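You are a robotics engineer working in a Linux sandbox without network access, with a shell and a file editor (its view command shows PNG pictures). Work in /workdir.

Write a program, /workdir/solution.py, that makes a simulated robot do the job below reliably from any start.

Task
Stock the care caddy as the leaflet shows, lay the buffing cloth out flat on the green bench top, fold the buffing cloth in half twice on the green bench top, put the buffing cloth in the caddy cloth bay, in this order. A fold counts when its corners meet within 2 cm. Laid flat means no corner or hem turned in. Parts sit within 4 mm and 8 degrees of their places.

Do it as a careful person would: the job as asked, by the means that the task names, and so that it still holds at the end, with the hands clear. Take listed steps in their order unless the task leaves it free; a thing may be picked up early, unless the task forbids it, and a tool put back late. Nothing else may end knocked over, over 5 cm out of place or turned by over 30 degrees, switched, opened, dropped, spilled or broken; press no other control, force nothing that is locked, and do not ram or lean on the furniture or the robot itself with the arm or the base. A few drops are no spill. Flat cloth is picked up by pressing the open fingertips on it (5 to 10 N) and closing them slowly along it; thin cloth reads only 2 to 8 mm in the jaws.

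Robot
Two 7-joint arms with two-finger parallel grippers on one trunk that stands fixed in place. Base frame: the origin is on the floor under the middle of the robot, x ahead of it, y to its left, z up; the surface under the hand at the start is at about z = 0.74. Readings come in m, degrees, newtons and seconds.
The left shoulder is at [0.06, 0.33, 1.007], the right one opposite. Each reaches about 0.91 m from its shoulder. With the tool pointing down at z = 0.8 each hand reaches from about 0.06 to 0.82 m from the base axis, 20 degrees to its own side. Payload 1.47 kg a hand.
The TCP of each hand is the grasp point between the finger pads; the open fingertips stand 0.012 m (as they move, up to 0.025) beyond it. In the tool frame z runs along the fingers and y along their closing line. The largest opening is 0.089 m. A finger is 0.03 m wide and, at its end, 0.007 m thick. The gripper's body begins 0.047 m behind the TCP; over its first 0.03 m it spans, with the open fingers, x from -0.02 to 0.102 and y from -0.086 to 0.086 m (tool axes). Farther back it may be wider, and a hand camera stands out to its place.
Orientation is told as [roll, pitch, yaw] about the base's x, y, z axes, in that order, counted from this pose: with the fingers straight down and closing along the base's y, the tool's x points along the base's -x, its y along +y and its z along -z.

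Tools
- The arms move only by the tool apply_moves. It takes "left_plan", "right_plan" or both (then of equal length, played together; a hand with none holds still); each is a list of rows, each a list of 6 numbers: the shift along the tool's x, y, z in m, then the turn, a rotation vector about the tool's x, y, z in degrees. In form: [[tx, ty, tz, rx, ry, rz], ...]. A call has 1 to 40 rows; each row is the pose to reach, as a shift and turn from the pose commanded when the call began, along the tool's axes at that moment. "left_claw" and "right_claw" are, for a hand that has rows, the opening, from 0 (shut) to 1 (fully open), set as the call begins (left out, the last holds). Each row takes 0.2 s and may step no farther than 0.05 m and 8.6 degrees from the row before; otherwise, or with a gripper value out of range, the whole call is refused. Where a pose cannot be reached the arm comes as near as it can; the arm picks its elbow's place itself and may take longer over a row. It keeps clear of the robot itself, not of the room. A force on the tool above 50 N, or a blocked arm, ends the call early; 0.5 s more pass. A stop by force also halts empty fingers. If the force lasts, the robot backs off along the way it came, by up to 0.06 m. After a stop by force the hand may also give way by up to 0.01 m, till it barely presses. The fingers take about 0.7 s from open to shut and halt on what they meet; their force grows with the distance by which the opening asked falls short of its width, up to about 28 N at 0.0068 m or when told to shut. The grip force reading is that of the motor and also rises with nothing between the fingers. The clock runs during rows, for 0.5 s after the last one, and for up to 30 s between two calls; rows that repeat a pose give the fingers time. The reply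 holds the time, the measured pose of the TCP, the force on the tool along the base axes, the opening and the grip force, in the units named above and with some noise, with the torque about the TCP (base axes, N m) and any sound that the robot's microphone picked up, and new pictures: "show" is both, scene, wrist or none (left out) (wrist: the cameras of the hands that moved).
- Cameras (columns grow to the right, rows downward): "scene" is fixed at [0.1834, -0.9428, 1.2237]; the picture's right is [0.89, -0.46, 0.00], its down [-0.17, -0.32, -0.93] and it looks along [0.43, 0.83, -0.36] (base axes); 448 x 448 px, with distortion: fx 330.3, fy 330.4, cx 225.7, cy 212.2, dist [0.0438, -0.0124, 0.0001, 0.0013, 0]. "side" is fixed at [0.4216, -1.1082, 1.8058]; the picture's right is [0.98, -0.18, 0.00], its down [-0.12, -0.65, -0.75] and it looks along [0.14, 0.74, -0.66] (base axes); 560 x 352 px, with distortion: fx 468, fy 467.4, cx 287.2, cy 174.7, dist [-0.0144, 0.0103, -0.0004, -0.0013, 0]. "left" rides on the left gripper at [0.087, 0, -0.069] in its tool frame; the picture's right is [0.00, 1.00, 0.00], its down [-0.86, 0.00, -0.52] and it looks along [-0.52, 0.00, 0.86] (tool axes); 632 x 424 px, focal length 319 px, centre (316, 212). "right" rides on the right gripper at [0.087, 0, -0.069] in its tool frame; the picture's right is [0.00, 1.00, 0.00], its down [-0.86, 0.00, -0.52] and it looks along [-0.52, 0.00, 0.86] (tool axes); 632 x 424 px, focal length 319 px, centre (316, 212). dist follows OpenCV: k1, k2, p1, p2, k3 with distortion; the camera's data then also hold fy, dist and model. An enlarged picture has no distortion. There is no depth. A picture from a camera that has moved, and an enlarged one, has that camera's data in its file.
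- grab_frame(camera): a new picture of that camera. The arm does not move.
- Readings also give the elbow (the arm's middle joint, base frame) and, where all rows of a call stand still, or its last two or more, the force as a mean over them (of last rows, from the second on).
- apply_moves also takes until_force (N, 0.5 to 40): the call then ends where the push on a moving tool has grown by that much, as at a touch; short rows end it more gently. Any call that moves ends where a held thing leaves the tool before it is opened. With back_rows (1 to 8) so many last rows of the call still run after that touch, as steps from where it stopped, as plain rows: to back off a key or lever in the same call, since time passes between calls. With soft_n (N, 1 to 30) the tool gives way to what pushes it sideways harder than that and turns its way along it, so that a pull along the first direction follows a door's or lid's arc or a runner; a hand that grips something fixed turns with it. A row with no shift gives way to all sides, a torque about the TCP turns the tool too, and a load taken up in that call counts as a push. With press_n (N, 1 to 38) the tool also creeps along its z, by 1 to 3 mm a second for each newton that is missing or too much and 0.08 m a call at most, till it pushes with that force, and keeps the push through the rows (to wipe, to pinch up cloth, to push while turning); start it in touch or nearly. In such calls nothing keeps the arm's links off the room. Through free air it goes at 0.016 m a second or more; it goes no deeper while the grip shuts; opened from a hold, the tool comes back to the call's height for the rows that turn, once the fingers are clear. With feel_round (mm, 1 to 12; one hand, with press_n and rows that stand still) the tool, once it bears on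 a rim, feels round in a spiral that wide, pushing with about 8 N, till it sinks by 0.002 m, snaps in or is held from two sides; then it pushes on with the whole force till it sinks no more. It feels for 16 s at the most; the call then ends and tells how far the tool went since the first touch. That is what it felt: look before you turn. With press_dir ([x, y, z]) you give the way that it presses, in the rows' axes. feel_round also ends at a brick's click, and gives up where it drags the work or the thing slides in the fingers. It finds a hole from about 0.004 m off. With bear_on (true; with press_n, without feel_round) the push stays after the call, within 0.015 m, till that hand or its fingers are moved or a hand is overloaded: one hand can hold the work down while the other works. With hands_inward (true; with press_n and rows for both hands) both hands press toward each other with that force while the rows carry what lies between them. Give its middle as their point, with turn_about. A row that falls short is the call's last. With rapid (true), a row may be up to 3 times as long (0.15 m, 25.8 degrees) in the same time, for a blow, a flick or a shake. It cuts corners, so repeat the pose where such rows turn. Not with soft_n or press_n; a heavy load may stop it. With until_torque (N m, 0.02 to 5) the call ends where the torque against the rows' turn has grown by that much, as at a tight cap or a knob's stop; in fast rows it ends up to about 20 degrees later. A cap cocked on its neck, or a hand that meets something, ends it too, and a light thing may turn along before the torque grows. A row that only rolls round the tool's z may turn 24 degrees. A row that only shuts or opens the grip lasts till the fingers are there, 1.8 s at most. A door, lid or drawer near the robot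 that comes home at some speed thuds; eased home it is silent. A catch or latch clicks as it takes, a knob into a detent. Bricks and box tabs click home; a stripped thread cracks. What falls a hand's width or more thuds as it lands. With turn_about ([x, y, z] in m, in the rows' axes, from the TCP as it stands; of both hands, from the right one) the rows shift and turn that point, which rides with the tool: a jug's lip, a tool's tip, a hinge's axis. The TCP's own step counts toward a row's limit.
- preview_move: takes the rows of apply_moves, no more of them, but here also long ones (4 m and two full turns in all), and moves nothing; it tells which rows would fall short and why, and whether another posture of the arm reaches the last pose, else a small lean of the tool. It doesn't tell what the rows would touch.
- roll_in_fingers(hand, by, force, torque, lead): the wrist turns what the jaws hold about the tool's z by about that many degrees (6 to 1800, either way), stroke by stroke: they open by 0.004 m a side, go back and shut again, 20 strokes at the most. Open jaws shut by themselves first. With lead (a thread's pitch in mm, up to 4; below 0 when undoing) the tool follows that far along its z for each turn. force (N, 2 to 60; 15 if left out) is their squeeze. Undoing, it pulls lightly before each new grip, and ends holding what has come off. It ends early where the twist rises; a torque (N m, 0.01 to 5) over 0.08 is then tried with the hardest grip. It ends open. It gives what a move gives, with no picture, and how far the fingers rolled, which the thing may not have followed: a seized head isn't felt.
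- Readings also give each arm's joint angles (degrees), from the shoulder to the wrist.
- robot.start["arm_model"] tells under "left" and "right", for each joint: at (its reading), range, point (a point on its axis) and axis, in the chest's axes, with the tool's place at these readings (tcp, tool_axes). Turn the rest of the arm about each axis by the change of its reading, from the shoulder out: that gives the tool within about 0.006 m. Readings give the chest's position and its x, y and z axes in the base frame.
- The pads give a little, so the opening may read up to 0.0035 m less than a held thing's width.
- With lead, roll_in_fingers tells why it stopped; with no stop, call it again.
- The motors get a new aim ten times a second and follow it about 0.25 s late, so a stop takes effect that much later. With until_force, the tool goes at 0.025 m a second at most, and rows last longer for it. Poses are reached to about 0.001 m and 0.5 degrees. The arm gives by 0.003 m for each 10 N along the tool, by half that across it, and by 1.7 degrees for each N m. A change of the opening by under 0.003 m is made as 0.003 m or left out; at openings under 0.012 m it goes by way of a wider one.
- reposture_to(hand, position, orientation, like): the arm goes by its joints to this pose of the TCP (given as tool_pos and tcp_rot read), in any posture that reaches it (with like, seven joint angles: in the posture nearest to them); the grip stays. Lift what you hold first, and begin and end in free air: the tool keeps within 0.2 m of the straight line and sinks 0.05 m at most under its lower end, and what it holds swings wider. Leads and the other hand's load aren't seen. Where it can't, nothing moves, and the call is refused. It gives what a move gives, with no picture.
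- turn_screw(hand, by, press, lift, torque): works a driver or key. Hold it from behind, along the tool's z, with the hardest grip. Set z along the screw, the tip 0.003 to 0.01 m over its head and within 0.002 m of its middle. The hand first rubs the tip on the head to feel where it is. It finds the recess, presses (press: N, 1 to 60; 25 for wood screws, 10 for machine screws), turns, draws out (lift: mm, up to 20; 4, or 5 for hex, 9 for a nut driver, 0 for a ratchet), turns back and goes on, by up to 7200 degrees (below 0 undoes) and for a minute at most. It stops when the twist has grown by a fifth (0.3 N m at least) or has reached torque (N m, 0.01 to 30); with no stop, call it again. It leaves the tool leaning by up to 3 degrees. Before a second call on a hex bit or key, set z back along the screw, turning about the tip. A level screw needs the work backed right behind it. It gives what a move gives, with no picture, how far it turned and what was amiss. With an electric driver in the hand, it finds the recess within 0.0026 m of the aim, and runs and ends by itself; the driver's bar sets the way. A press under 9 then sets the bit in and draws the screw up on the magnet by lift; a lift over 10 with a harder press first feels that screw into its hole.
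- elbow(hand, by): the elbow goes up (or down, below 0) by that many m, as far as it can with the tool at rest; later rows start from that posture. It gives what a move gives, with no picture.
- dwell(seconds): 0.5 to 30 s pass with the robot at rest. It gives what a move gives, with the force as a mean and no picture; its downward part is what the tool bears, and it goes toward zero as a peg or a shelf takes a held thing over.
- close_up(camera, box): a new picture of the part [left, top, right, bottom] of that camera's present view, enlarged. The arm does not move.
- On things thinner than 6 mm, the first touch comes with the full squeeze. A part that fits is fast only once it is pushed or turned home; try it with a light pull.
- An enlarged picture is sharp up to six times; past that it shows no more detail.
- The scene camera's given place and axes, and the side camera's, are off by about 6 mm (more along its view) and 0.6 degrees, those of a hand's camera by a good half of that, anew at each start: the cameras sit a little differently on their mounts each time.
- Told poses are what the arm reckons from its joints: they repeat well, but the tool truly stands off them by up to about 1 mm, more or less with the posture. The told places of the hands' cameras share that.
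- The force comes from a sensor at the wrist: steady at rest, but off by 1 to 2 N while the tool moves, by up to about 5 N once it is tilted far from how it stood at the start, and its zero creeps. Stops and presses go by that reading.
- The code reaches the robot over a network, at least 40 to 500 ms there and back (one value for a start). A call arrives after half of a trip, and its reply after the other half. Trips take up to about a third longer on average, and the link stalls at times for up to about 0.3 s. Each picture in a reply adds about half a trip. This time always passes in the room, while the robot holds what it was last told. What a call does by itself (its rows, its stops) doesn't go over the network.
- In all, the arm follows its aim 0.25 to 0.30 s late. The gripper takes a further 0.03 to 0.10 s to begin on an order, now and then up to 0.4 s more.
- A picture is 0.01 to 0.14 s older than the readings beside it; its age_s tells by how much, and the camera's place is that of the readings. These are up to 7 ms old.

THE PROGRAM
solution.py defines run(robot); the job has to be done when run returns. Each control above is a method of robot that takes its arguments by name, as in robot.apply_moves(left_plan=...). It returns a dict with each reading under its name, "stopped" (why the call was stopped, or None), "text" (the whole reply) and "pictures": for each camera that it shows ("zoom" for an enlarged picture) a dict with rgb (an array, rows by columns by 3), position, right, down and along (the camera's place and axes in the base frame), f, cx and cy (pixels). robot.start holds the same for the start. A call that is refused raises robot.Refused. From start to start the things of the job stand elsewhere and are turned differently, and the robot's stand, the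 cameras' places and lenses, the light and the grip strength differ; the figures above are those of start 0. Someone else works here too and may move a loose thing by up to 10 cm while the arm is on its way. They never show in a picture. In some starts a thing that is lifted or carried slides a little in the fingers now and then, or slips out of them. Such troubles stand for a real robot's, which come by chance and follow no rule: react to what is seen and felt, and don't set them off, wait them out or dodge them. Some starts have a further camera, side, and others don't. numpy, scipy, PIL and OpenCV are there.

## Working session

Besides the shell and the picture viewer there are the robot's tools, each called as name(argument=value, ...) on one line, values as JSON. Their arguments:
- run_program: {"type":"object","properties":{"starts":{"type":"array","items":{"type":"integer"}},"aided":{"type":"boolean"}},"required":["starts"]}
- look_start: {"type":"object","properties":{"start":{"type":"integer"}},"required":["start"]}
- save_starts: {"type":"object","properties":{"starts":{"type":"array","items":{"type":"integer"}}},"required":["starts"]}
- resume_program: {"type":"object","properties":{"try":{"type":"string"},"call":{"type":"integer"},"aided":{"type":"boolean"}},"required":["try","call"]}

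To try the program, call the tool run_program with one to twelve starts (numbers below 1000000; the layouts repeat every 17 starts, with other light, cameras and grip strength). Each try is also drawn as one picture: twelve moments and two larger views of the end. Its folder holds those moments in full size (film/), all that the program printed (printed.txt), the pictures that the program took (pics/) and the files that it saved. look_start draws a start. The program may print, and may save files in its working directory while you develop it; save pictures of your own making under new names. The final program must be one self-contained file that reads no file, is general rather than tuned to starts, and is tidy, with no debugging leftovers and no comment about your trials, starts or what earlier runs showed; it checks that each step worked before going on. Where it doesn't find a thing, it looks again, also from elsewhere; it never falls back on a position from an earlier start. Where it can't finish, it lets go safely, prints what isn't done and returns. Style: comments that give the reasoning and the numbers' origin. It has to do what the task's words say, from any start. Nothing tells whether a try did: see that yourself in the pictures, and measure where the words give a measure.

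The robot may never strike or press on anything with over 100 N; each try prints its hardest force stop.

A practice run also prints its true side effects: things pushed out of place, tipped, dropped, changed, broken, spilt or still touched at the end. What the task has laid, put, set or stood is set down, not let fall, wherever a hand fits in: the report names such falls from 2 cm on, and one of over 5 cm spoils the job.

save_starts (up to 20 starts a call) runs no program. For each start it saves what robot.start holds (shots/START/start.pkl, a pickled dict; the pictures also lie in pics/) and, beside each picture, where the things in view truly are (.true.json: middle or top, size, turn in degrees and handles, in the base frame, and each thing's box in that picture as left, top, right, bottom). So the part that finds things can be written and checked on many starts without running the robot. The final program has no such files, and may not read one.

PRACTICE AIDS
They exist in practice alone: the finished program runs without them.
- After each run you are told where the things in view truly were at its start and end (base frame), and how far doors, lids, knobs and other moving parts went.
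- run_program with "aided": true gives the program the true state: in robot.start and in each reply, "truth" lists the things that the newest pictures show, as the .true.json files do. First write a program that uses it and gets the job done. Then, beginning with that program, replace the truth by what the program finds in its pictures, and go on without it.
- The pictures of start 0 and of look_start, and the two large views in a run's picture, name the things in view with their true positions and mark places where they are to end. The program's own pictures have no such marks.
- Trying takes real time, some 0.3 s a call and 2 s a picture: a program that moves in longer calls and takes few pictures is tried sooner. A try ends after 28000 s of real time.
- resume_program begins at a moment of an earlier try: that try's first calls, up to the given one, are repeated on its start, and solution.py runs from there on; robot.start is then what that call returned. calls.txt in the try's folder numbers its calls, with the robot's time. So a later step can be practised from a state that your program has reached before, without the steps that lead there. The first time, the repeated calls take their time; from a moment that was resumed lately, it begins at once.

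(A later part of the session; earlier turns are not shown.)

```bash
cd /workdir && ls dev && wc -l dev/[a-h]_*.py && cat mk.sh && cat dev/g_cloth.py
```

```text
a_motion.py
b_view.py
both.sh
c1.py
c_find.py
d_bench.py
dbg.py
e1.py
e2.py
e3.py
e3h.py
e4.py
e5.py
e_stock.py
ed.py
f_cloth.py
fake.py
fitik.py
g_cloth.py
h_run.py
kin0.py
ld.py
lib0.py
mkres.py
near.pkl
quiet.py
r1.py
r2.py
res.py
show.py
story.py
sum.py
t_br.py
t_cad.py
t_cal.py
t_cm.py
t_col.py
t_col2.py
t_edge.py
t_er.py
t_f1.py
t_f2.py
t_f3.py
t_find.py
t_h2.py
t_heap.py
t_ih.py
t_item.py
t_item2.py
t_kin.py
t_l.py
t_l2.py
t_l3.py
t_lay.py
t_m.py
t_near.py
t_o.py
t_plan.py
t_prof.py
t_prof2.py
t_reach.py
t_rect.py
t_s.py
t_tab.py
t_v.py
t_who.py
t_why.py
t_why2.py
t_wood.py
t_ws.py
wr.py
x0.py
x1.py
x10.py
x11.py
x12.py
x13.py
x14.py
x15.py
x16.py
x17.py
x18.py
x19.py
x2.py
x20.py
x3.py
x4.py
x5.py
x6.py
x7.py
x8.py
x9.py
xs.py
   427 dev/a_motion.py
   208 dev/b_view.py
   465 dev/c_find.py
   251 dev/d_bench.py
   319 dev/e_stock.py
   166 dev/f_cloth.py
   508 dev/g_cloth.py
    15 dev/h_run.py
  2359 total
#!/bin/sh
cd /workdir/dev && cat [a-h]_*.py dbg.py "$@" > ../solution.py && python3 -m py_compile ../solution.py && wc -l ../solution.py


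# ---------------------------------------------------------------------------
# Handling the cloth
# ---------------------------------------------------------------------------
def fingertips(point, rot):
    """The hand's pose with its nearly shut fingertips at that point. When it leans,
    the tips (0.03 by 0.024 m) come lowest with one corner, so that goes there."""
    low = -np.sign(rot[2, 0]) * rot[:, 0]
    corner = at(min(0.011, 0.065 * abs(low[2])) * low, 0.014 * low[2] - 0.012 * abs(rot[2, 1]))
    return point - tip_length(0.01) * rot[:, 2] - corner, rot


class Cloth:
    """Lays the cloth flat, folds it and puts it away, with a look at it between any two moves.

    A pinch leaves a pleat in the jaws. So a hem is always carried over the rest of the cloth, which then trails
    behind the hands, and they go on when they have opened: the pleat unrolls forward, and no hem stays turned in."""

    BITE = 0.045        # the fingers are set down this far apart: a much shorter span will not buckle
    PRESS = 7.0         # N, of the 5 to 10 that the task gives
    LIGHT = 2.5         # N: too little to drag the lower of two layers along
    PLEAT = (0.0018, 0.0039)    # the jaws read more than this on a pleat of one layer, and of two

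    def __init__(self, bench):
        self.bench, self.rig = bench, bench.rig
        self.choose_place()
        self.spot = self.middle + (0.06, 0.03, 0)      # where to look for it first
        self.holding = []       # the hands that have it
        self.spent = []         # pairs of points by which it could not be taken
        self.wiped = []         # since it was last laid: where it was wiped, and its area before that
        self.folds = None       # how often it has been folded since it lay flat; None if it is in disorder
        self.spine = heading(180)       # the way that its last fold faces

    def choose_place(self):
        """The cloth's place is on the green top between the caddy and the wall, with room for a
        finger all round. `near` is the x of its near hem and `right` the y of its right one."""
        caddy, front = self.bench.caddy, self.bench.front
        self.front = caddy.pose[0] - 0.25 if front is None else front
        self.near = max(self.front + 0.04, self.variant("near", 0.29))
        self.right = 0.05 + max(caddy.point((s * Caddy.HALF[0], Caddy.HALF[1]), 0)[1] for s in (1, -1))
        self.middle = np.array([self.near + SIDE / 2, self.right + SIDE / 2, BENCH])

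    # -- seeing -------------------------------------------------------------------
    def viewpoint(self, spot):
        """A pose of the right hand whose camera has the spot half a metre below it and
        4 degrees above its axis, which is the middle of what the fingers leave free."""
        options = itertools.product((0, 0.08, 0.16, 0.24), (20, 30, 40, 10), (0.52, 0.45), (180, 205))
        for aside, lean, height, yaw in sorted(options, key=lambda o: np.hypot(o[0], 0.008 * (o[1] - 24)) - o[2]):
            rot = attitude(yaw, lean, yaw + 180)
            eye = at(spot, BENCH + height) + height * np.tan(np.radians(lean - 27)) * heading(yaw) - (0, aside, 0)
            pose = eye - rot @ CAMERA_AT, rot
            if self.rig.fits("right", [pose]):
                return pose
        raise Failed("the right hand cannot get its camera over the cloth")

    def outline(self, view, z):
        pos, rot = self.rig.pose("left")
        hand = [pos + box_points(box, 0.05) @ rot.T for box in hand_boxes(self.rig.opening("left"))]
        mask = view.without(hand, base=self.bench.mask(view))
        pixels = Outline.paint(view, mask, view.without([self.bench.caddy.corners()], base=np.ones_like(mask)) == 0)
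        return None if pixels is None else Outline(view, pixels, mask, z)

    def look(self):
        """The cloth's outline, from above and enlarged."""
        bench, rig = self.bench, self.rig
        bench.park("left")
        for spot in (self.spot, self.middle, self.middle + (0.1, 0.15, 0), self.middle + (0, -0.25, 0)):
            for last in (False, False, True):
                z = bench.caddy.height(spot) + (0.002, 0.004, 0.008)[self.folds or 0]      # the height of its edges
                bench.travel("right", self.viewpoint(spot), grip=FULL_OPENING, hold=1)
                view = hand_view(rig, "right")
                outline = self.outline(view, z)
                if outline is None:
                    break
                if outline.whole or last or np.linalg.norm((outline.middle - spot)[:2]) < 0.02:
                    self.spot = outline.middle
                    rows, columns = np.nonzero(outline.pixels)
                    box = np.clip([columns.min() - 14, rows.min() - 14, columns.max() + 14, rows.max() + 14],
                                  0, view.rgb.shape[1::-1] * 2)
                    view = hand_view(rig, "right", rig.call("close_up", camera="right", box=box.tolist()))
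                    return self.outline(view, z) or outline
                spot = outline.middle
        raise Failed("the cloth is not to be seen")

    @staticmethod
    def neat(outline, folds):
        """Whether this is the outline of the cloth lying flat (0), or in half once or twice. A hem
        turned in makes a side short. Corners 0.02 m apart make a side of the fold 0.01 m long."""
        corners, stray = outline.quadrangle()
        sides = np.linalg.norm(corners - np.roll(corners, 1, 0), axis=1)
        sizes = SIDE * np.array([(1, 1, 1, 1), (1, 0.5, 1, 0.5), (0.5, 0.5, 0.5, 0.5)][folds])
        off = min(np.abs(sides - np.roll(sizes, shift)).max() for shift in (0, 1))
        skew = abs(np.linalg.norm(corners[0] - corners[2]) - np.linalg.norm(corners[1] - corners[3]))
        return outline.whole and stray < (0.011, 0.016, 0.016)[folds] and off < (0.01, 0.014, 0.014)[folds] and skew < 0.02

    # -- planning the hands' moves ----------------------------------------------------
    def reach(self, hand, point, yaw, opening, partner, least):
        """The pose with the fingertips at the point, leant as little as its reach and the room allow; or None. To press
        on the cloth both fingertips have to be level, so there it leans only about the closing line. With the
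        other hand close by at the heading `partner`, the wrist leans away from it, by `least` degrees at least."""
        rig, outward = self.rig, at(point - self.rig.chain[hand].shoulder, 0)
        toward = bearing(outward) + 180 * (np.linalg.norm(outward) < 0.45) if partner is None else partner
        if point[2] < self.bench.caddy.height(point) + 0.003:
            toward = yaw + 180 * (abs(wrap(toward - yaw)) > 90)
        for lean in range(least, 41, 10):
            pose = fingertips(point, attitude(yaw, lean, toward))
            q = rig.chain[hand].posture(*pose, rig.SWIVELS[hand][0])
            if q is not None and rig.slack({hand: q}, [hand]) > 0.04 and q[3] > np.radians(36) and self.clear(pose, opening):
                return pose
        return None

    def routes(self, hand, points, closing, turned=0.0, openings=(BITE, 0.02), partner=None, least=0):
        """Paths on which a hand comes down on the first point, to pinch along the heading `closing`, and then goes
        through the other points, turned by so many degrees. The openings are those at the first point and at the last.
        Its camera may face either way."""
        routes = []
        for yaw in sorted((closing + 90, closing - 90), key=lambda y: abs(wrap(y - 205))):
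            poses = []
            for i, point in enumerate([at(points[0], HOVER - 0.04)] + points):
                if not poses or poses[-1] is not None:
                    by = turned * np.clip((i - 1) / 2, 0, 1)
                    opening = openings[0] if i < 2 else openings[1] if i == len(points) else 0.01
                    poses.append(self.reach(hand, point, yaw + by, opening, None if partner is None else partner + by, least))
            if poses[-1] is not None and points[0][0] > self.front + 0.005:
                routes.append(poses)
        return sorted(routes, key=lambda poses: round(poses[1][1][2, 2], 1))       # the more upright first

    def clear(self, pose, opening):
        hand, (pos, rot) = hand_points(opening, 0.02), pose
        # `fingertips` has reckoned with the length of the shut fingers.
        pos = pos + (tip_length(0.01) - tip_length(opening)) * rot[:, 2]
        return (self.bench.clearance(hand, [(pos + 0.004 * UP, rot)]) > 0.002
                and all(block.distance(pos + hand @ rot.T).min() > 0.012 for block in self.rig.obstacles))

    def plan(self, routes):
        """Of each hand's routes, the first that go together, and the joint angles to begin them with."""
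        for order in sorted(itertools.product(*(range(len(r)) for r in routes.values())), key=sum):
            paths = {hand: routes[hand][i] for hand, i in zip(routes, order)}
            joints = self.rig.rehearse(paths)
            if joints is not None:
                return paths, joints
        return None

    # -- making them ------------------------------------------------------------------
    def press_on(self, paths, joints, bite=BITE, press=PRESS):
        """Set the open fingertips on the cloth, at the paths' second poses."""
        bench, rig = self.bench, self.rig
        hands = [hand for hand in HANDS[::-1] if hand in paths]

        def bring(order):
            for hand in order:
                for raised in (0, 0.15, 0):
                    bench.travel(hand, (paths[hand][0][0] + raised * UP, paths[hand][0][1]), grip=bite)
                    if rig.swing_elbow(hand, joints[hand]) and not raised:
                        break

        try:
            bring(hands)
        except Failed:      # the hand that came first is in the other's way
            bench.park("right")
            bring(hands[::-1])
        short = tip_length(0.01) - tip_length(bite)
        for height, options in ((0.02, {"step": 0.03}), (0.003, {"step": 0.005, "until_force": 4})):
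            rig.play({hand: [(paths[hand][1][0] + (height - short) * UP, paths[hand][1][1])] for hand in hands}, **options)
        self.holding = hands
        rig.grip(hands, bite, rows=4, press_n=press)

    def slide(self, ways, openings, press):
        """Go from the first of these openings through the others, pressing on the cloth. Each hand moves along
        its way by half of each change, so that one finger stays where it is and drags nothing along."""
        rig = self.rig
        for before, opening in zip(openings, openings[1:]):
            sink = (tip_length(before) - tip_length(opening)) * UP
            rig.play({hand: [(rig.pose(hand)[0] + abs(opening - before) / 2 * way - sink, rig.pose(hand)[1])]
                      for hand, way in ways.items()}, step=0.01, grip=opening, hold=1, anyway=True, press_n=press)

    def shut(self, layers=1, press=PRESS):
        """Pinch up the cloth. False, with the cloth smoothed down again, if a hand has fewer layers
        than that, or only the bare hem, which would slip out."""
        self.rig.grip(self.holding, 0.0, rows=5, press_n=press)
        self.debug("shut", self.holding)
        empty = [hand for hand in self.holding if not self.held(layers, [hand])]
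        if empty and press == self.LIGHT:
            for opening in (self.BITE, 0.0):
                self.rig.grip(empty, opening, rows=5, press_n=self.PRESS)
            self.debug("shut", self.holding)
        if self.held(layers):
            return True
        self.rig.grip(self.holding, self.BITE, rows=4, press_n=3)
        self.lift_off()
        return False

    def held(self, layers=1, hands=None):
        return all(self.rig.opening(hand) > self.PLEAT[layers - 1] for hand in hands or self.holding)

    def carry(self, paths, step=0.02):
        """Move the hands that hold the cloth. Where it slips from one, they go on all the same:
        every path ends with the cloth on the bench, well back from the edge."""
        for _ in range(3):
            if not self.rig.prepare(paths):
                raise Failed("the arms have no clear way with the cloth")
            stopped = self.rig.play(paths, step=step)["stopped"]
            self.debug("carried", list(paths))
            if not stopped:
                return
            if self.held():
                break
            paths = {hand: path[-2:] for hand, path in paths.items()}
        raise Failed("an arm was stopped with the cloth")

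    def unroll(self, paths):
        """Open a little, and go on to the paths' last poses: the finger that trails pushes the pleat over."""
        self.debug("laid", self.holding)
        self.rig.grip(self.holding, 0.02, rows=2)
        self.rig.play({hand: path[-1:] for hand, path in paths.items()}, step=0.01, anyway=True)
        self.lift_off()

    def lift_off(self):
        rig, hands, self.holding = self.rig, self.holding, []
        self.debug("open", hands)
        paths = {}
        for hand in hands:
            # A wrist at full stretch cannot rise; leaning the fingers outward brings it nearer.
            pos, rot = rig.pose(hand)
            lean = np.clip(np.radians(55) - rig.joints()[hand][3], 0, 0.2)
            paths[hand] = [(pos + 0.05 * UP, turn(unit(np.cross(pos - rig.chain[hand].shoulder, UP)), lean) @ rot)]
        rig.play(paths, step=0.02, anyway=True)
        self.debug("up", hands)

    def set_down(self):
        """After a move that broke off: lower what the hands still hold, and let it go."""
        rig = self.rig
        for hand in self.holding:
            pos, rot = rig.pose(hand)
            path = {hand: [fingertips(at((max(pos[0], self.near + 0.03), pos[1]), self.bench.caddy.height(pos) + 0.02), rot)]}
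            if path[hand][0][0][2] < pos[2] and rig.prepare(path):
                rig.play(path, step=0.02, until_force=8)
        if self.holding:
< truncated lines 345-384 >
    def lay_plan(self, outline, tips, askew, *course):
        """A plan for laying the cloth by these tips, or None. Pleats that run along the line between the hands let
        it hang as a plain sheet; the more they are `askew` to it, the more they turn its sides in."""
        line = bearing(tips[1].point - tips[0].point)
        # An own corner tells how its hem runs.
        twists = [(tip.merit > 0.3) * np.clip(wrap(bearing(tip.inward) - line - 45, 90), -30, 30) for tip in tips]
        closings = [line + np.copysign(90 - askew, wrap(bearing(tip.inward) - line, 180)) + twist for tip, twist in zip(tips, twists)]
        pinches = [outline.bite(tip.point, closing, self.BITE) for tip, closing in zip(tips, closings)]
        if any(point is None for point in pinches):
            return None
        points = self.lay_points([at(point, BENCH) for point in pinches], *course)
        close = np.linalg.norm(pinches[1] - pinches[0]) < 0.215 and askew == 0      # upright, the wrists need that much
        routes = {}
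        for hand, closing, twist, partner in zip(HANDS[::-1], closings[::-1], twists[::-1], (line + 180, line)):
            lean = {"partner": partner + twist, "least": 10} if close else {}
            routes[hand] = self.routes(hand, points[hand], closing, wrap(-90 - line) - twist, **lean)
            if not routes[hand]:
                return None
        return self.plan(routes)

    def lay_out(self, outline):
        """Take the cloth in both hands, draw it taut and lay it down. False if no pair of tips is in reach.
        A hem is carried over the rest. Any other pair goes away from the robot: what trails
        is most likely to come out whole, and so lies in easy reach."""
        for a, b, hem in self.pairs(outline)[:12]:
            far = hem > 0.1 and cross2(b.point - a.point, outline.centre - a.point) < 0
            for askew, (back, travel) in itertools.product((0, 45, 90), ((0, 0.25), (0, 0.22), (0.02, 0.2), (0.03, 0.16))):
                plan = self.lay_plan(outline, (a, b), askew, heading(180 * far), back, travel)
                if plan is not None:
                    self.debug("chose", [], a.point, b.point, (a.merit, b.merit, hem), (askew / 1e3, (1 - 2 * far) / 1e3, travel, 0))
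                    # Where it lies double, a light pinch may get the top layer alone, and the rest falls open.
                    press = self.LIGHT if outline.area < 0.6 * SIDE ** 2 else self.PRESS
                    self.press_on(*plan, press=press)
                    if self.shut(press=press):
                        self.stretch_and_lay(plan[0])
                    else:
                        self.spent.append((a.point, b.point))
                    return True
        return False

    def stretch_and_lay(self, paths):
        """Lift the cloth; the left hand draws it taut, as far as the wall lets it; then both lay it down."""
        rig, (pos, rot) = self.rig, paths["left"][3]
        self.spot, self.spent, self.wiped = self.middle, [], []

        def widened(by):
            return {"left": [(p + (0, by, 0), r) for p, r in paths["left"][3:]], "right": paths["right"][3:]}

        def possible(paths):
            return all(self.clear(pose, 0.02) for pose in paths["left"][-3:]) and rig.rehearse(paths, choices=3)

        self.carry({hand: path[2:4] for hand, path in paths.items()}, step=0.03)
        most = min(1.3 * SIDE - (pos[1] - paths["right"][3][0][1]), 0.2)
        most = next((by for by in np.arange(most, 0, -0.02) if possible(widened(by))), 0.0)
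        if most and self.held() and rig.prepare({"left": widened(most)["left"][:1]}):
            rig.go("left", pos + (0, most, 0), rot, step=0.005, until_force=2.0)
        self.debug("stretched", HANDS)
        # Eased by 4 mm, the hem lands straight but not under strain.
        paths = widened(max(rig.pose("left")[0][1] - pos[1] - 0.004, 0))
        self.carry({hand: path[:-2] for hand, path in paths.items()}, step=0.03)
        self.carry({hand: path[-2:-1] for hand, path in paths.items()})
        self.unroll(paths)

    def wipe(self, outline):
        """Wipe out what hems show turned in, two at once if both hands get there. One finger holds the cloth
        down; the other goes outward as the hand opens, meets the hem and pushes it over. That draws ridges
        out too. False if nothing shows but where it was wiped in vain, or if it was twice in a row."""
        vain = [places for places, area in self.wiped if outline.area < area + 0.015 * SIDE ** 2]
        flaps = [(point, way) for point, way in outline.flaps()
                 if len(vain) < 2 and all(np.linalg.norm(point - place) > 0.05 for place in sum(vain, []))]
        options = [dict(zip(HANDS, pair)) for pair in itertools.permutations(flaps[:4], 2) if pair[0][0][1] > pair[1][0][1] + 0.17]
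        options += [{hand: flap} for flap in flaps for hand in HANDS[::-1]]
        openings = (0.013, 0.033, 0.052, 0.068, 0.08, FULL_OPENING)
        for aside, strokes in itertools.product((0, 35, -35), options):
            routes = {hand: self.routes(hand, [at(point + by * heading(way + aside), BENCH) for by in (0, 0.038)], way + aside,
                                        openings=(openings[0], openings[-1])) for hand, (point, way) in strokes.items()}
            if "right" not in strokes and routes["left"]:
                self.bench.park("right")
            plan = self.plan(routes)
            if plan is not None:
                self.debug("wipe", [], *[(*point[:2], (way + aside) / 1e3) for point, way in strokes.values()])
                self.wiped.append(([point for point, _ in strokes.values()], outline.area))
                ways = {hand: heading(way + aside) for hand, (_, way) in strokes.items()}
                # Tipped a little, the finger that holds bears more than the one that wipes.
                paths = {hand: [(pos, turn(np.cross(ways[hand], UP), np.radians(0.7)) @ rot) for pos, rot in path]
                         for hand, path in plan[0].items()}
                self.press_on(paths, plan[1], bite=openings[0], press=5)
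                self.slide(ways, openings, press=5)
                self.lift_off()
                return True
        return False

    def trail(self, outline):
        """With one hand, lift the cloth by a corner and trail it across its place. Once it
        lies drawn out between two corners, the other two are somewhere at its widest."""
        self.bench.park("right")
        tips = sorted(outline.tips(), key=lambda t: -np.linalg.norm(t.point - outline.centre) - 0.05 * t.merit)
        places = [tip.point for tip in tips] + [outline.centre]
        along, across = np.linalg.svd(outline.points - outline.centre[:2], full_matrices=False)[2] @ (outline.points - outline.centre[:2]).T
        if np.ptp(along) > 1.05 * SIDE:
            places.insert(0, at(outline.points[np.argmax(np.abs(across) - 0.3 * np.abs(along))], outline.z))
        ends = [self.middle + (0, side * 0.13, 0) for side in (-1, 1)]
        for place, closing in itertools.product(places, (90, 0, 45, 135)):
            point = outline.bite(place, closing, self.BITE)
            for hand, (start, end) in zip(HANDS, (ends, ends[::-1])) if point is not None else ():
                point[2] = self.bench.caddy.height(point)
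                stages = [point, at(point, BENCH + 0.2), at(start, BENCH + 0.33), at(end, BENCH + 0.016),
                          at(end + 0.04 * unit(end - start), BENCH + 0.012)]
                plan = self.plan({hand: self.routes(hand, stages, closing, wrap(90 - closing, 180))})
                if plan is not None:
                    self.debug("trail", [], point)
                    self.press_on(*plan, press=self.LIGHT)
                    if self.shut(press=self.LIGHT):
                        self.spot, self.spent, self.wiped = self.middle, [], []
                        self.carry({hand: plan[0][hand][2:-1]}, step=0.03)
                        self.unroll(plan[0])
                    return
        raise Failed("no hand can get at the cloth")

    # -- folding and putting away -------------------------------------------------------
    @staticmethod
    def fold_points(hem, target, taken, bite):
        """Where the fingertips go that take so much of the cloth at `hem` and lay it on `target`. Rising and
        sinking at 45 degrees, they neither drag the half that lies nor leave the other one slack."""
        way = unit(target - hem)
        start, end = at(hem + taken * way, BENCH), at(target - taken * way, BENCH)
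        rise = 0.357 * np.linalg.norm(end - start) * UP
        return [start - bite / 2 * way, start + 0.35 * (end - start) + rise, start + 0.65 * (end - start) + rise,
                end + 0.012 * UP, end + (taken + 0.02) * way + 0.008 * UP]

    def fold(self, outline):
        """Carry one hem over to the one opposite. For the first fold each hand pinches it near a corner. For the
        second one hand is enough; to get both layers, its outer finger stands beside them and scoops them up."""
        corners = outline.quadrangle()[0]
        hems = [(corners[i], corners[i - 1], corners[i - 3], corners[i - 2]) for i in range(4)]     # its ends, and theirs
        if self.folds == 0:
            taken, bite = self.variant("take1", (0.045, 0.04))
            hems = sorted(hems, key=lambda h: -abs(h[2][0] - h[0][0]) - 0.1 * (h[2][0] - h[0][0]))
            options = [(hem, dict(zip(HANDS[::1 if hem[0][1] > hem[1][1] else -1], (0.07, 0.93)))) for hem in hems]
        else:
            taken, bite = self.variant("take2", (0.035, 0.043))
            hems = sorted(sorted(hems, key=lambda h: np.linalg.norm(h[1] - h[0]))[:2], key=lambda h: -h[0][1])
            options = [(hem, {hand: 0.5}) for hem in hems for hand in HANDS]
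        for (a, b, c, d), shares in options:
            way = unit(c + d - a - b)
            routes = {hand: self.routes(hand, self.fold_points(a + s * (b - a), c + s * (d - c), taken, bite), bearing(way))
                      for hand, s in shares.items()}
            if "right" not in shares and routes["left"]:
                self.bench.park("right")
            plan = self.plan(routes)
            if plan is not None:
                self.debug("fold", [], (bearing(way) / 1e3, len(shares) / 1e3))
                press = 5 if self.folds else self.PRESS
                self.press_on(*plan, bite=bite, press=press)
                self.slide(dict.fromkeys(shares, way), np.linspace(bite, 0, 5), press)
                if self.shut(self.folds + 1, press):
                    self.folds, self.spine, self.wiped = self.folds + 1, -way, []
                    self.spot = (a + b + 3 * c + 3 * d) / 8
                    self.carry({hand: path[2:-1] for hand, path in plan[0].items()})
                    self.unroll(plan[0])
                return
        raise Failed("the hands cannot get at a hem to fold the cloth by")

    def put_away(self, outline):
        """Take the folded cloth to the bay. A wide, firm pinch along its last fold gets all four layers. It is set
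        toward the hems, so that these stick out too little to be tucked under; the fold hangs lower, and lands trailing."""
        bench, rig, bite, press, offset = self.bench, self.rig, 0.075, 10, self.variant("offset", 0.017)
        corners = outline.quadrangle()[0]
        i = np.argmax((corners + np.roll(corners, 1, 0)) @ self.spine)
        inward = unit(np.cross(UP, corners[i] - corners[i - 1]))
        point, target = at(corners.mean(0) + offset * inward, BENCH), bench.caddy.point(Caddy.BAY, Caddy.BAY_FLOOR)
        options = []
        for angle, hand in itertools.product(np.degrees(bench.caddy.pose[2]) + np.array([180, 0, 90, 270]), HANDS[::-1]):
            way = heading(angle)
            end = target + offset * way
            points = [point, at(point, BENCH + 0.11), at(end - 0.04 * way, BENCH + 0.11),
                      end - 0.04 * way + 0.055 * UP, end + 0.022 * UP, end]
            routes = self.routes(hand, points, bearing(inward), wrap(angle - bearing(inward)), (bite, 0.085))
            options += [(round(path[1][1][2, 2] + path[-1][1][2, 2], 2), hand, path, way) for path in routes]
        for _, hand, path, way in sorted(options, key=lambda o: o[0]):      # the more upright the hand, the better
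            if hand == "left":
                bench.park("right")
            plan = self.plan({hand: [path]})
            if plan is not None:
                self.debug("away", [], (bearing(way) / 1e3, (hand == "left") / 1e3))
                self.press_on(*plan, bite=bite, press=press)
                for opening in (0.055, 0.035, 0.018):
                    rig.grip(hand, opening, rows=3, press_n=press)
                if self.shut(layers=2, press=press):
                    self.spine, self.spot = -way, target
                    self.carry({hand: path[2:-1] + [(path[-1][0] + 0.008 * UP, path[-1][1])]})
                    # Opening under pressure, the fingers draw the pleat out flat again.
                    for opening in (0.0, 0.03, 0.05, 0.07, 0.085):
                        rig.grip(hand, opening, rows=4, press_n=6)
                    self.lift_off()
                return
        raise Failed("no hand can take the folded cloth to the bay")

    def in_bay(self, outline):
        caddy = self.bench.caddy
        local = (np.c_[outline.points, np.zeros(len(outline.points))] - caddy.point(Caddy.BAY, 0)) @ turn(UP, caddy.pose[2])
        return np.abs(local).max() < Caddy.BAY_HALF + 0.002

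    # -- the whole of it ----------------------------------------------------------------
    def stow(self):
        """Each look decides the next move. A fold that came out untidy is opened and laid flat again."""
        areas = []      # since one hand last stirred it up
        for _ in range(self.variant("rounds", 60)):
            try:
                outline = self.look()
                folds = self.folds or 0
                self.debug("sides", [], outline)
                if self.neat(outline, folds):
                    self.folds, areas = folds, []
                    if folds == 2 and self.in_bay(outline):
                        return
                    (self.put_away if folds == 2 else self.fold)(outline)
                elif not (outline.area > 0.72 * SIDE ** 2 / 2 ** folds and self.wipe(outline)):
                    self.folds = None
                    areas.append(outline.area / SIDE ** 2)
                    # Where two hands get nowhere, one hand stirs it up for them.
                    stuck = len(areas) > 2 and max(areas[-2:]) < min(max(areas[:-2]) + 0.05, 0.6)
                    if stuck or not self.lay_out(outline):
                        areas = []
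                        self.trail(outline)
            except (Failed, self.rig.robot.Refused) as trouble:
                print(f"With the cloth: {trouble}.")
                self.set_down()
        raise Failed("the cloth is not folded and in its bay")
```

```bash
cd /workdir && cat dev/f_cloth.py dev/h_run.py dev/c1.py dev/quiet.py dev/r1.py dev/mkres.py
```

```text
# ---------------------------------------------------------------------------
# The cloth as seen from above
# ---------------------------------------------------------------------------
SIDE = 0.294        # the cloth is a square of this side (measured in pictures)


def cross2(a, b):
    return a[..., 0] * b[..., 1] - a[..., 1] * b[..., 0]


class Tip:
    """A point that sticks out of the outline. `inward` halves its angle, and
    `merit` is near 1 for one of the cloth's own corners that lies flat and alone."""

    def __init__(self, point, inward, angle, merit):
        self.point, self.inward, self.angle, self.merit = point, inward, angle, merit


class Outline:
    """The cloth's outline on the level z: `points` run round it 1 mm apart, counter-clockwise."""

    CELL = 0.001

    def __init__(self, view, pixels, mask, z):
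        self.view, self.pixels, self.z = view, pixels, z
        self.sight = cv2.erode(mask, np.ones((5, 5)), borderValue=0)
        rim = max(cv2.findContours(pixels, cv2.RETR_EXTERNAL, cv2.CHAIN_APPROX_NONE)[0], key=len)[:, 0]
        self.whole = view.sample(self.sight, rim).min() > 0.5
        points = ndimage.gaussian_filter1d(view.onto(rim, z)[:, :2], 1.0, axis=0, mode="wrap")
        self.area = cross2(points, np.roll(points, -1, 0)).sum() / 2
        points, self.area = points[::1 if self.area > 0 else -1], abs(self.area)
        closed = np.vstack([points, points[:1]])
        run = np.r_[0, np.cumsum(np.linalg.norm(np.diff(closed, axis=0), axis=1))]
        steps = np.arange(0, run[-1], self.CELL)
        self.points = np.stack([np.interp(steps, run, closed[:, i]) for i in (0, 1)], 1)
        self.middle = at((self.points.min(0) + self.points.max(0)) / 2, z)
        moments = cv2.moments(self.points.astype(np.float32) * 1000)
        self.centre = np.array([moments["m10"] / moments["m00"] / 1000, moments["m01"] / moments["m00"] / 1000, z])

    @staticmethod
    def paint(view, mask, wood):
        """The cloth's pixels, or None. Its rounded edges shine pale, so the orange is grown by a little
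        into whatever is redder than green. The caddy's `wood` has the same hue, but not half the colour."""
        red, green, blue = cv2.split(view.smooth)
        orange = (view.hue > 14) & (view.hue < 40) & (view.saturation > 0.52) & (mask > 0.5)
        pure = orange & (view.saturation > 0.8) & (red - blue > 0.9)
        if not pure.any():
            return None
        orange &= ~wood | ((view.saturation > 0.7) & (red - blue > 0.55 * np.median((red - blue)[pure])))
        orange = cv2.morphologyEx(orange.astype(np.uint8), cv2.MORPH_OPEN, np.ones((3, 3)))
        reach = 2 * int(view.f / 110) + 1
        pixels = orange | (cv2.dilate(orange, np.ones((reach, reach))) & (red > 1.1 * green) & (mask > 0.5) & ~wood)
        count, labels, stats, _ = cv2.connectedComponentsWithStats(pixels)
        if count < 2 or stats[1:, cv2.CC_STAT_AREA].max() < (view.f / 15) ** 2:
            return None
        return ndimage.binary_fill_holes(labels == 1 + np.argmax(stats[1:, cv2.CC_STAT_AREA])).astype(np.uint8)

    def covers(self, points):
        return self.view.sample(self.pixels.astype(np.float32), self.view.project(points))

    def bite(self, point, closing, opening):
        """The place nearest to the point where fingers that close along that heading
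        stand wholly on the cloth (they are 7 mm thick and 30 mm wide); or None."""
        along, across = (opening / 2 + 0.011) * heading(closing), heading(closing + 90)
        probes = np.array([a * along + b * across for a, b in
                           ((1, 0.005), (1, -0.005), (-1, 0.005), (-1, -0.005), (0, 0.015), (0, -0.015))])
        places = at(point, self.z) + level_grid((-0.07, -0.07), (0.07, 0.07), 0.0015, 0).reshape(-1, 3)
        places = places[self.covers(places[:, None] + probes).min(1) > 0.5]
        return places[np.argmin(np.linalg.norm(places - point, axis=1))] if len(places) else None

    def creased(self, point, radius=0.018):
        """The share of the cloth round this point that is a hem or crease lying over other cloth. There
        the brightness changes by over 3 % in a millimetre; on smooth cloth by half that at most."""
        patch = self.view.project(point + level_grid((-radius,) * 2, (radius,) * 2, 0.0005, 0))
        bright = cv2.GaussianBlur(self.view.sample(self.view.log, patch)[..., :2].mean(2), (0, 0), 1.4)
        inner = cv2.erode(self.view.sample(self.pixels, patch), cv2.getStructuringElement(cv2.MORPH_ELLIPSE, (13, 13)))
        return ((np.hypot(*np.gradient(bright)) > 0.015) * inner).sum() / max(inner.sum(), 400)

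    def seams(self):
        """The points (0.7 mm apart) where a hem or a ridge shows within the outline. A hem is a line of 1 to 2 mm
        that is a few per cent darker or paler; summed over 20 mm, it stands well out of the grain."""
        cell = 0.0007
        grid = level_grid(self.points.min(0), self.points.max(0), cell, self.z)
        pixels = self.view.project(grid)
        inside = self.view.sample(self.pixels * self.sight, pixels) > 0.99
        depth = cv2.distanceTransform(np.pad(inside, 1).astype(np.uint8), cv2.DIST_L2, 3)[1:-1, 1:-1] * cell
        bright = self.view.sample(self.view.log, pixels)[..., :2].mean(2)
        inner = (depth > 0.003).astype(np.float32)
        fine, coarse = (cv2.GaussianBlur(bright * inner, (0, 0), s) / (cv2.GaussianBlur(inner, (0, 0), s) + 1e-6) for s in (1, 3))
        normals = np.array([heading(angle) for angle in range(0, 180, 12)])
        offsets, lines = np.indices((31, 31)).transpose(1, 2, 0) - 15, []
        for normal in normals[:, :2]:
            kernel = np.exp(-(offsets @ normal) ** 2 / 1.2 - cross2(offsets, normal) ** 2 / 128)
            lines.append(np.abs(cv2.filter2D((fine - coarse) * inner, -1, kernel / kernel.sum())))
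        strength = np.max(lines, 0) * (depth > 0.006)
        grain = np.median(strength[depth > 0.006])
        labels, count = ndimage.label(strength > 2.1 * grain, np.ones((3, 3)))
        found = np.r_[False, ndimage.maximum(strength, labels, np.arange(1, count + 1)) > 3.2 * grain][labels]
        return grid[found]

    def flaps(self):
        """Where a hem may lie turned in, the likeliest first: near each corner and the middle of each side, a point
        0.018 m within the seams there (room for two fingertips), and the heading outward across them."""
        seams, flaps = self.seams(), []
        corners = np.c_[cv2.boxPoints(cv2.minAreaRect(self.points.astype(np.float32))), np.full(4, self.z)]
        for site, radius in [(c, 0.1) for c in corners] + [(m, 0.075) for m in (corners + np.roll(corners, 1, 0)) / 2]:
            near = seams[np.linalg.norm(seams - site, axis=1) < radius]
            if len(near) > 200:
                middle = near.mean(0)
                along, way = np.linalg.svd(near - middle, full_matrices=False)[2][:2]
                way *= np.sign(way @ (middle - self.centre))
                lane = near[np.abs((near - middle) @ along) < 0.018] - middle
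                if len(lane):
                    flaps.append((len(near) * radius ** 3, middle + (np.percentile(lane @ way, 3) - 0.018) * way, bearing(way)))
        return [flap for _, *flap in sorted(flaps, key=lambda f: -f[0])]

    def tips(self):
        """Every bulge of the outline. An own corner has straight hems that meet sharply at a
        right angle, and no crease close by; where a fold ends, the outline is rounded."""
        points, count = self.points, len(self.points)
        back, ahead = np.roll(points, 9, 0) - points, np.roll(points, -9, 0) - points
        angles = np.degrees(np.arctan2(cross2(ahead, back), (ahead * back).sum(1))) % 360
        sharpest = (angles == ndimage.minimum_filter1d(angles, 17, mode="wrap")) & (angles < 152)
        tips = []
        clear = self.view.sample(self.sight, self.view.project(np.c_[points, np.full(count, self.z)])) > 0.99
        for i in np.flatnonzero(sharpest & ndimage.minimum_filter1d(clear, 21, mode="wrap")):
            ways, feet, bends = [], [], []
            for sense in (1, -1):
                hem = points[(i + sense * np.arange(3, 20)) % count]
                _, spread, axes = np.linalg.svd(hem - hem.mean(0))
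                ways.append(axes[0] * np.sign(axes[0] @ (hem[-1] - hem[0])))
                feet.append(hem.mean(0))
                bends.append(spread[1] / np.sqrt(len(hem)))
            angle = np.degrees(np.arctan2(cross2(*ways), ways[0] @ ways[1])) % 360
            inward = at(turn(UP, np.radians(angle / 2))[:2, :2] @ ways[0], 0)
            meet = feet[0] + ways[0] * cross2(feet[1] - feet[0], ways[1]) / max(cross2(*ways), 0.2)
            blunt = np.linalg.norm(points - meet, axis=1).min()
            creased = self.creased(at(points[i], self.z) + 0.018 * inward)
            merit = np.exp(-((angle - 90) / 25) ** 2 - (max(blunt - 0.0012, 0) / 0.0015) ** 2
                           - (max(bends) / 0.0008) ** 2 - (creased / 0.15) ** 2)
            tip = Tip(at(meet if blunt < 0.003 else points[i], self.z), inward, angle, merit)
            tip.info = blunt, max(bends), creased
            tips.append(tip)
        return tips

    def quadrangle(self):
        """The four corners of the quadrangle that follows the outline best, in its
        order, and how far from it the outline strays at most."""
        hull = cv2.convexHull(self.points.astype(np.float32))
        corners = cv2.boxPoints(cv2.minAreaRect(hull)).astype(float)
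        corners = corners[::1 if cross2(corners[1] - corners[0], corners[2] - corners[1]) > 0 else -1]
        for _ in range(3):
            ways = np.array([unit(b - a) for a, b in zip(corners, np.roll(corners, -1, 0))])
            nearest = np.argmin(np.abs(cross2(ways, self.points[:, None] - corners)), 1)
            if np.bincount(nearest, minlength=4).min() < 20:
                return np.c_[corners, np.full(4, self.z)], 1.0
            lines = [cv2.fitLine(self.points[nearest == k].astype(np.float32) * 1000, cv2.DIST_HUBER, 0, 0.01, 0.01)[:, 0]
                     for k in range(4)]
            corners = np.array([a[2:] + a[:2] * cross2(b[2:] - a[2:], b[:2]) / cross2(a[:2], b[:2])
                                for a, b in zip(np.roll(lines, 1, 0), lines)], float) / 1000
        ways = np.array([unit(b - a) for a, b in zip(corners, np.roll(corners, -1, 0))])
        stray = np.abs(cross2(ways, self.points[:, None] - corners)).min(1).max()
        missing = np.linalg.norm(self.points[:, None] - corners, axis=2).min(0).max()
        return np.c_[corners, np.full(4, self.z)], max(stray, missing)


# ---------------------------------------------------------------------------
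# The job
# ---------------------------------------------------------------------------
def run(robot):
    bench = Bench(robot)
    try:
        bench.look_round()
        Stocker(bench).stock()
        Cloth(bench).stow()
    except (Failed, robot.Refused) as trouble:
        print(f"Not done: {trouble}.")
    for hand in HANDS:
        bench.park(hand)
VAR={}
def _snap(s,tag):
    g=s.rig; cam='side' if 'side' in g.robot.start['pictures'] or getattr(g,'hasside',False) else 'scene'
    if not hasattr(g,'sv'): g.sv=View(g.robot.start['pictures'].get(cam) or g.call('grab_frame',camera=cam)['pictures'][cam])
    hs=list(s.holding) or None
    c=np.mean([s.fingertip(h) for h in hs],0) if hs else s.spot.copy(); c=(c+at(s.middle,(c[2]+BENCH)/2))/2
    u=g.sv.project(c); r=g.sv.f*0.22/np.linalg.norm(c-g.sv.pos); H,W=g.sv.rgb.shape[:2]
    u=np.clip(u,[1.5*r,r],[W-1.5*r,H-r])
    p=g.call('close_up',camera=cam,box=[int(u[0]-1.5*r),int(u[1]-r),int(u[0]+1.5*r),int(u[1]+r)])['pictures']['zoom']
    pickle.dump(dict(pic=p,truth=dict(g.truth)),open(f'x{g.n:03d}_{tag}.pkl','wb'))
def _cd(s,tag,hands,*a):
    r=s.rig.now; f=lambda v:np.round(np.array(v)*1e3).astype(int).tolist()
    if tag=='sides':
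        o=a[0]; q,stray=o.quadrangle(); t=s.rig.truth.get('buffing cloth'); s.open=1 if s.folds else o.area/SIDE**2
        print(f"#{s.rig.n} t={r['clock']:.0f} LOOK folds={s.folds} open={o.area/SIDE**2:.2f} whole={o.whole} sides",f(np.linalg.norm(q-np.roll(q,1,0),axis=1)),'stray',f(stray),'mid',f(o.centre[:2]),*(['truth',f(t['own_corners']),t['lies_open'],t['top_z']] if t else []))
        return
    if tag not in ('carried','open','op','up'): print(f"#{s.rig.n} t={r['clock']:.0f} {tag}",*[f"{h[0]}{f(s.fingertip(h))} yaw{bearing(-s.rig.pose(h)[1][:,0])%360:.0f} ln{np.degrees(np.arccos(-s.rig.pose(h)[1][2,2])):.0f} sw{np.degrees(Chain.swivel(s.rig.chain[h].forward(s.rig.joints()[h])[2])):.0f} F{r[h+'_wrist_force']} w{r[h+'_gripper_width']*1e3:.1f}" for h in hands],*[f(x) for x in a])
    if tag in SNAP: _snap(s,tag)
    if tag in WRIST and s.open>0.4:
        for h in hands:
            p=s.rig.call('close_up',camera=h,box=[196,190,436,350])['pictures']['zoom']; pickle.dump(dict(pic=p),open(f'w{s.rig.n:03d}_{tag}_{h[0]}.pkl','wb'))
SNAP=('laid','open'); WRIST=()
Cloth.debug=_cd; Cloth.variant=lambda s,k,d:VAR.get(k,d)
VAR['rounds']=20
def run(robot):
    b=Bench(robot); g=b.rig
    try:
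        b.look_round(); print('cad',b.caddy.pose*[1e3,1e3,57.3],round(b.caddy.misfit,2),[p.key for p in b.parts if p.pose is None],b.front,g.wall_y)
        Stocker(b).stock()
    except Exception: print(traceback.format_exc()[-900:])
    try:
        print('CLOTH',g.n)
        Cloth(b).stow(); print('DONE')
    except Exception: print(traceback.format_exc()[-900:])
    for h in HANDS: b.park(h)
    print('rt',round(time.time()-g.t0),g.now['clock'],[p.key for p in b.parts if not p.seated])
# all prints go to a file, not to the reply
import builtins
_lf=open('log.txt','w')
def print(*a,**k): k.pop('flush',0); builtins.print(*a,file=_lf,flush=True,**k)
def _tr(s,g):
    t=s.rig.truth.get(g.part.name)
    if not t: return ''
    f,a=g.part_at(*s.rig.pose('right')); return (np.array(t['centre'])-f-a[:,2]*g.part.shape.height/2)@s.rig.pose('right')[1]*1e3,t['tilt']
def _d0(s,L):
    g=L['grasp']; print(f"#{s.rig.n} {g.part.key} up={g.part.upright()} yaw{g.yaw} p{g.pitch} sure={g.part.sure:.2f} low",(L['pose'][0]-g.part.pose[0])@L['rot']*1e3,round(L['agreed'],2),L['stopped'] or '')
def _d(s,L):
    g=L['grasp']; print(f"     held w={s.rig.opening('right')} dy={s.dy*1e3:.1f}",L['values']*[1e3,57.3],'match %.2f still %.2f'%(L['match'],L['still']),'true',*_tr(s,g))
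def _d2(s,L):
    g=L['grasp']; f=g.part_at(*s.rig.pose('right'))[0]; print('     in:',L['miss'][:2]*1e3,(f-L['seat'])*1e3,'misfit',round(s.bench.misfit,2),'t',s.rig.now['clock'])
Stocker.debug=_d; Stocker.debug2=_d2; Stocker.debug0=_d0
def run(robot):
    b=Bench(robot)
    try:
        b.look_round(); print('cad',b.caddy.pose*[1e3,1e3,57.3],round(b.caddy.misfit,2),[p.key for p in b.parts if p.pose is None])
        Stocker(b).stock()
    except Exception: print(traceback.format_exc()[-600:])
    print('rt',round(time.time()-b.rig.t0),b.rig.now['clock'],[p.key for p in b.parts if not p.seated])
# mkres.py RUN/S@CALL=fn ... -> dev/res.py : benches as those runs knew them, picked by the clock
exec(open('/workdir/dev/ld.py').read())
import os
R=[]
for spec in sys.argv[1:]:
    spec,fn=spec.split('='); run,call=spec.split('@'); run=run.replace('/','_start'); n=int(run.split('start')[1]); call=int(call)
    fs=[f for f in sorted(glob.glob(f'runs/{run}/p*r.pkl')) if int(os.path.basename(f)[1:4])<=call] or sorted(glob.glob(f'runs/{run}/p*r.pkl'))
    d=pickle.load(open(fs[-1],'rb')); g,vs,T=shot(n%17); lf=Leaflet.find(vs); c0=T['care caddy']['centre']; c=d['truth'].get('care caddy') or T['care caddy']
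    t=float([l for l in open(f'runs/{run}/calls.txt') if l.split()[0]==str(call)][0].split()[1])
    R.append((t,fn,[c['centre'][0],c['centre'][1],float(np.radians(c['yaw']+90))],c0[0]-0.254,c0[1]+0.667,lf.tolist(),d['mount'].tolist(),'side' in g.robot.start['pictures']))
open('/workdir/dev/res.py','w').write(f'''
RES={R!r}
def run(robot):
    b=Bench.__new__(Bench); g=b.rig=Rig(robot); b.steps=leaflet_steps(); b.parts=sum(b.steps,[])
    t=g.call('dwell',seconds=0.5)['clock']; _,fn,cad,b.front,g.wall_y,lf,mt,g.hasside=min(RES,key=lambda r:abs(r[0]+1-t))
    b.caddy=Caddy(cad); b.leaflet=np.array(lf); g.obstacles=Leaflet.blocks(b.leaflet); g.mount['right']=np.array(mt)
    for p in b.parts: p.pose=p.seat(b.caddy); p.seated=True
    c=Cloth(b); c.spot=c.middle; print(fn,time.strftime('%X'))
    try: globals()[fn](c,b,g)
    except Exception: print(traceback.format_exc()[-900:])
    print('rt',round(time.time()-g.t0),g.now['clock']-t,time.strftime('%X'))
def show(c):
    o=c.look(); c.debug('sides',[],o); return o
''')
print([r[:2] for r in R])
```

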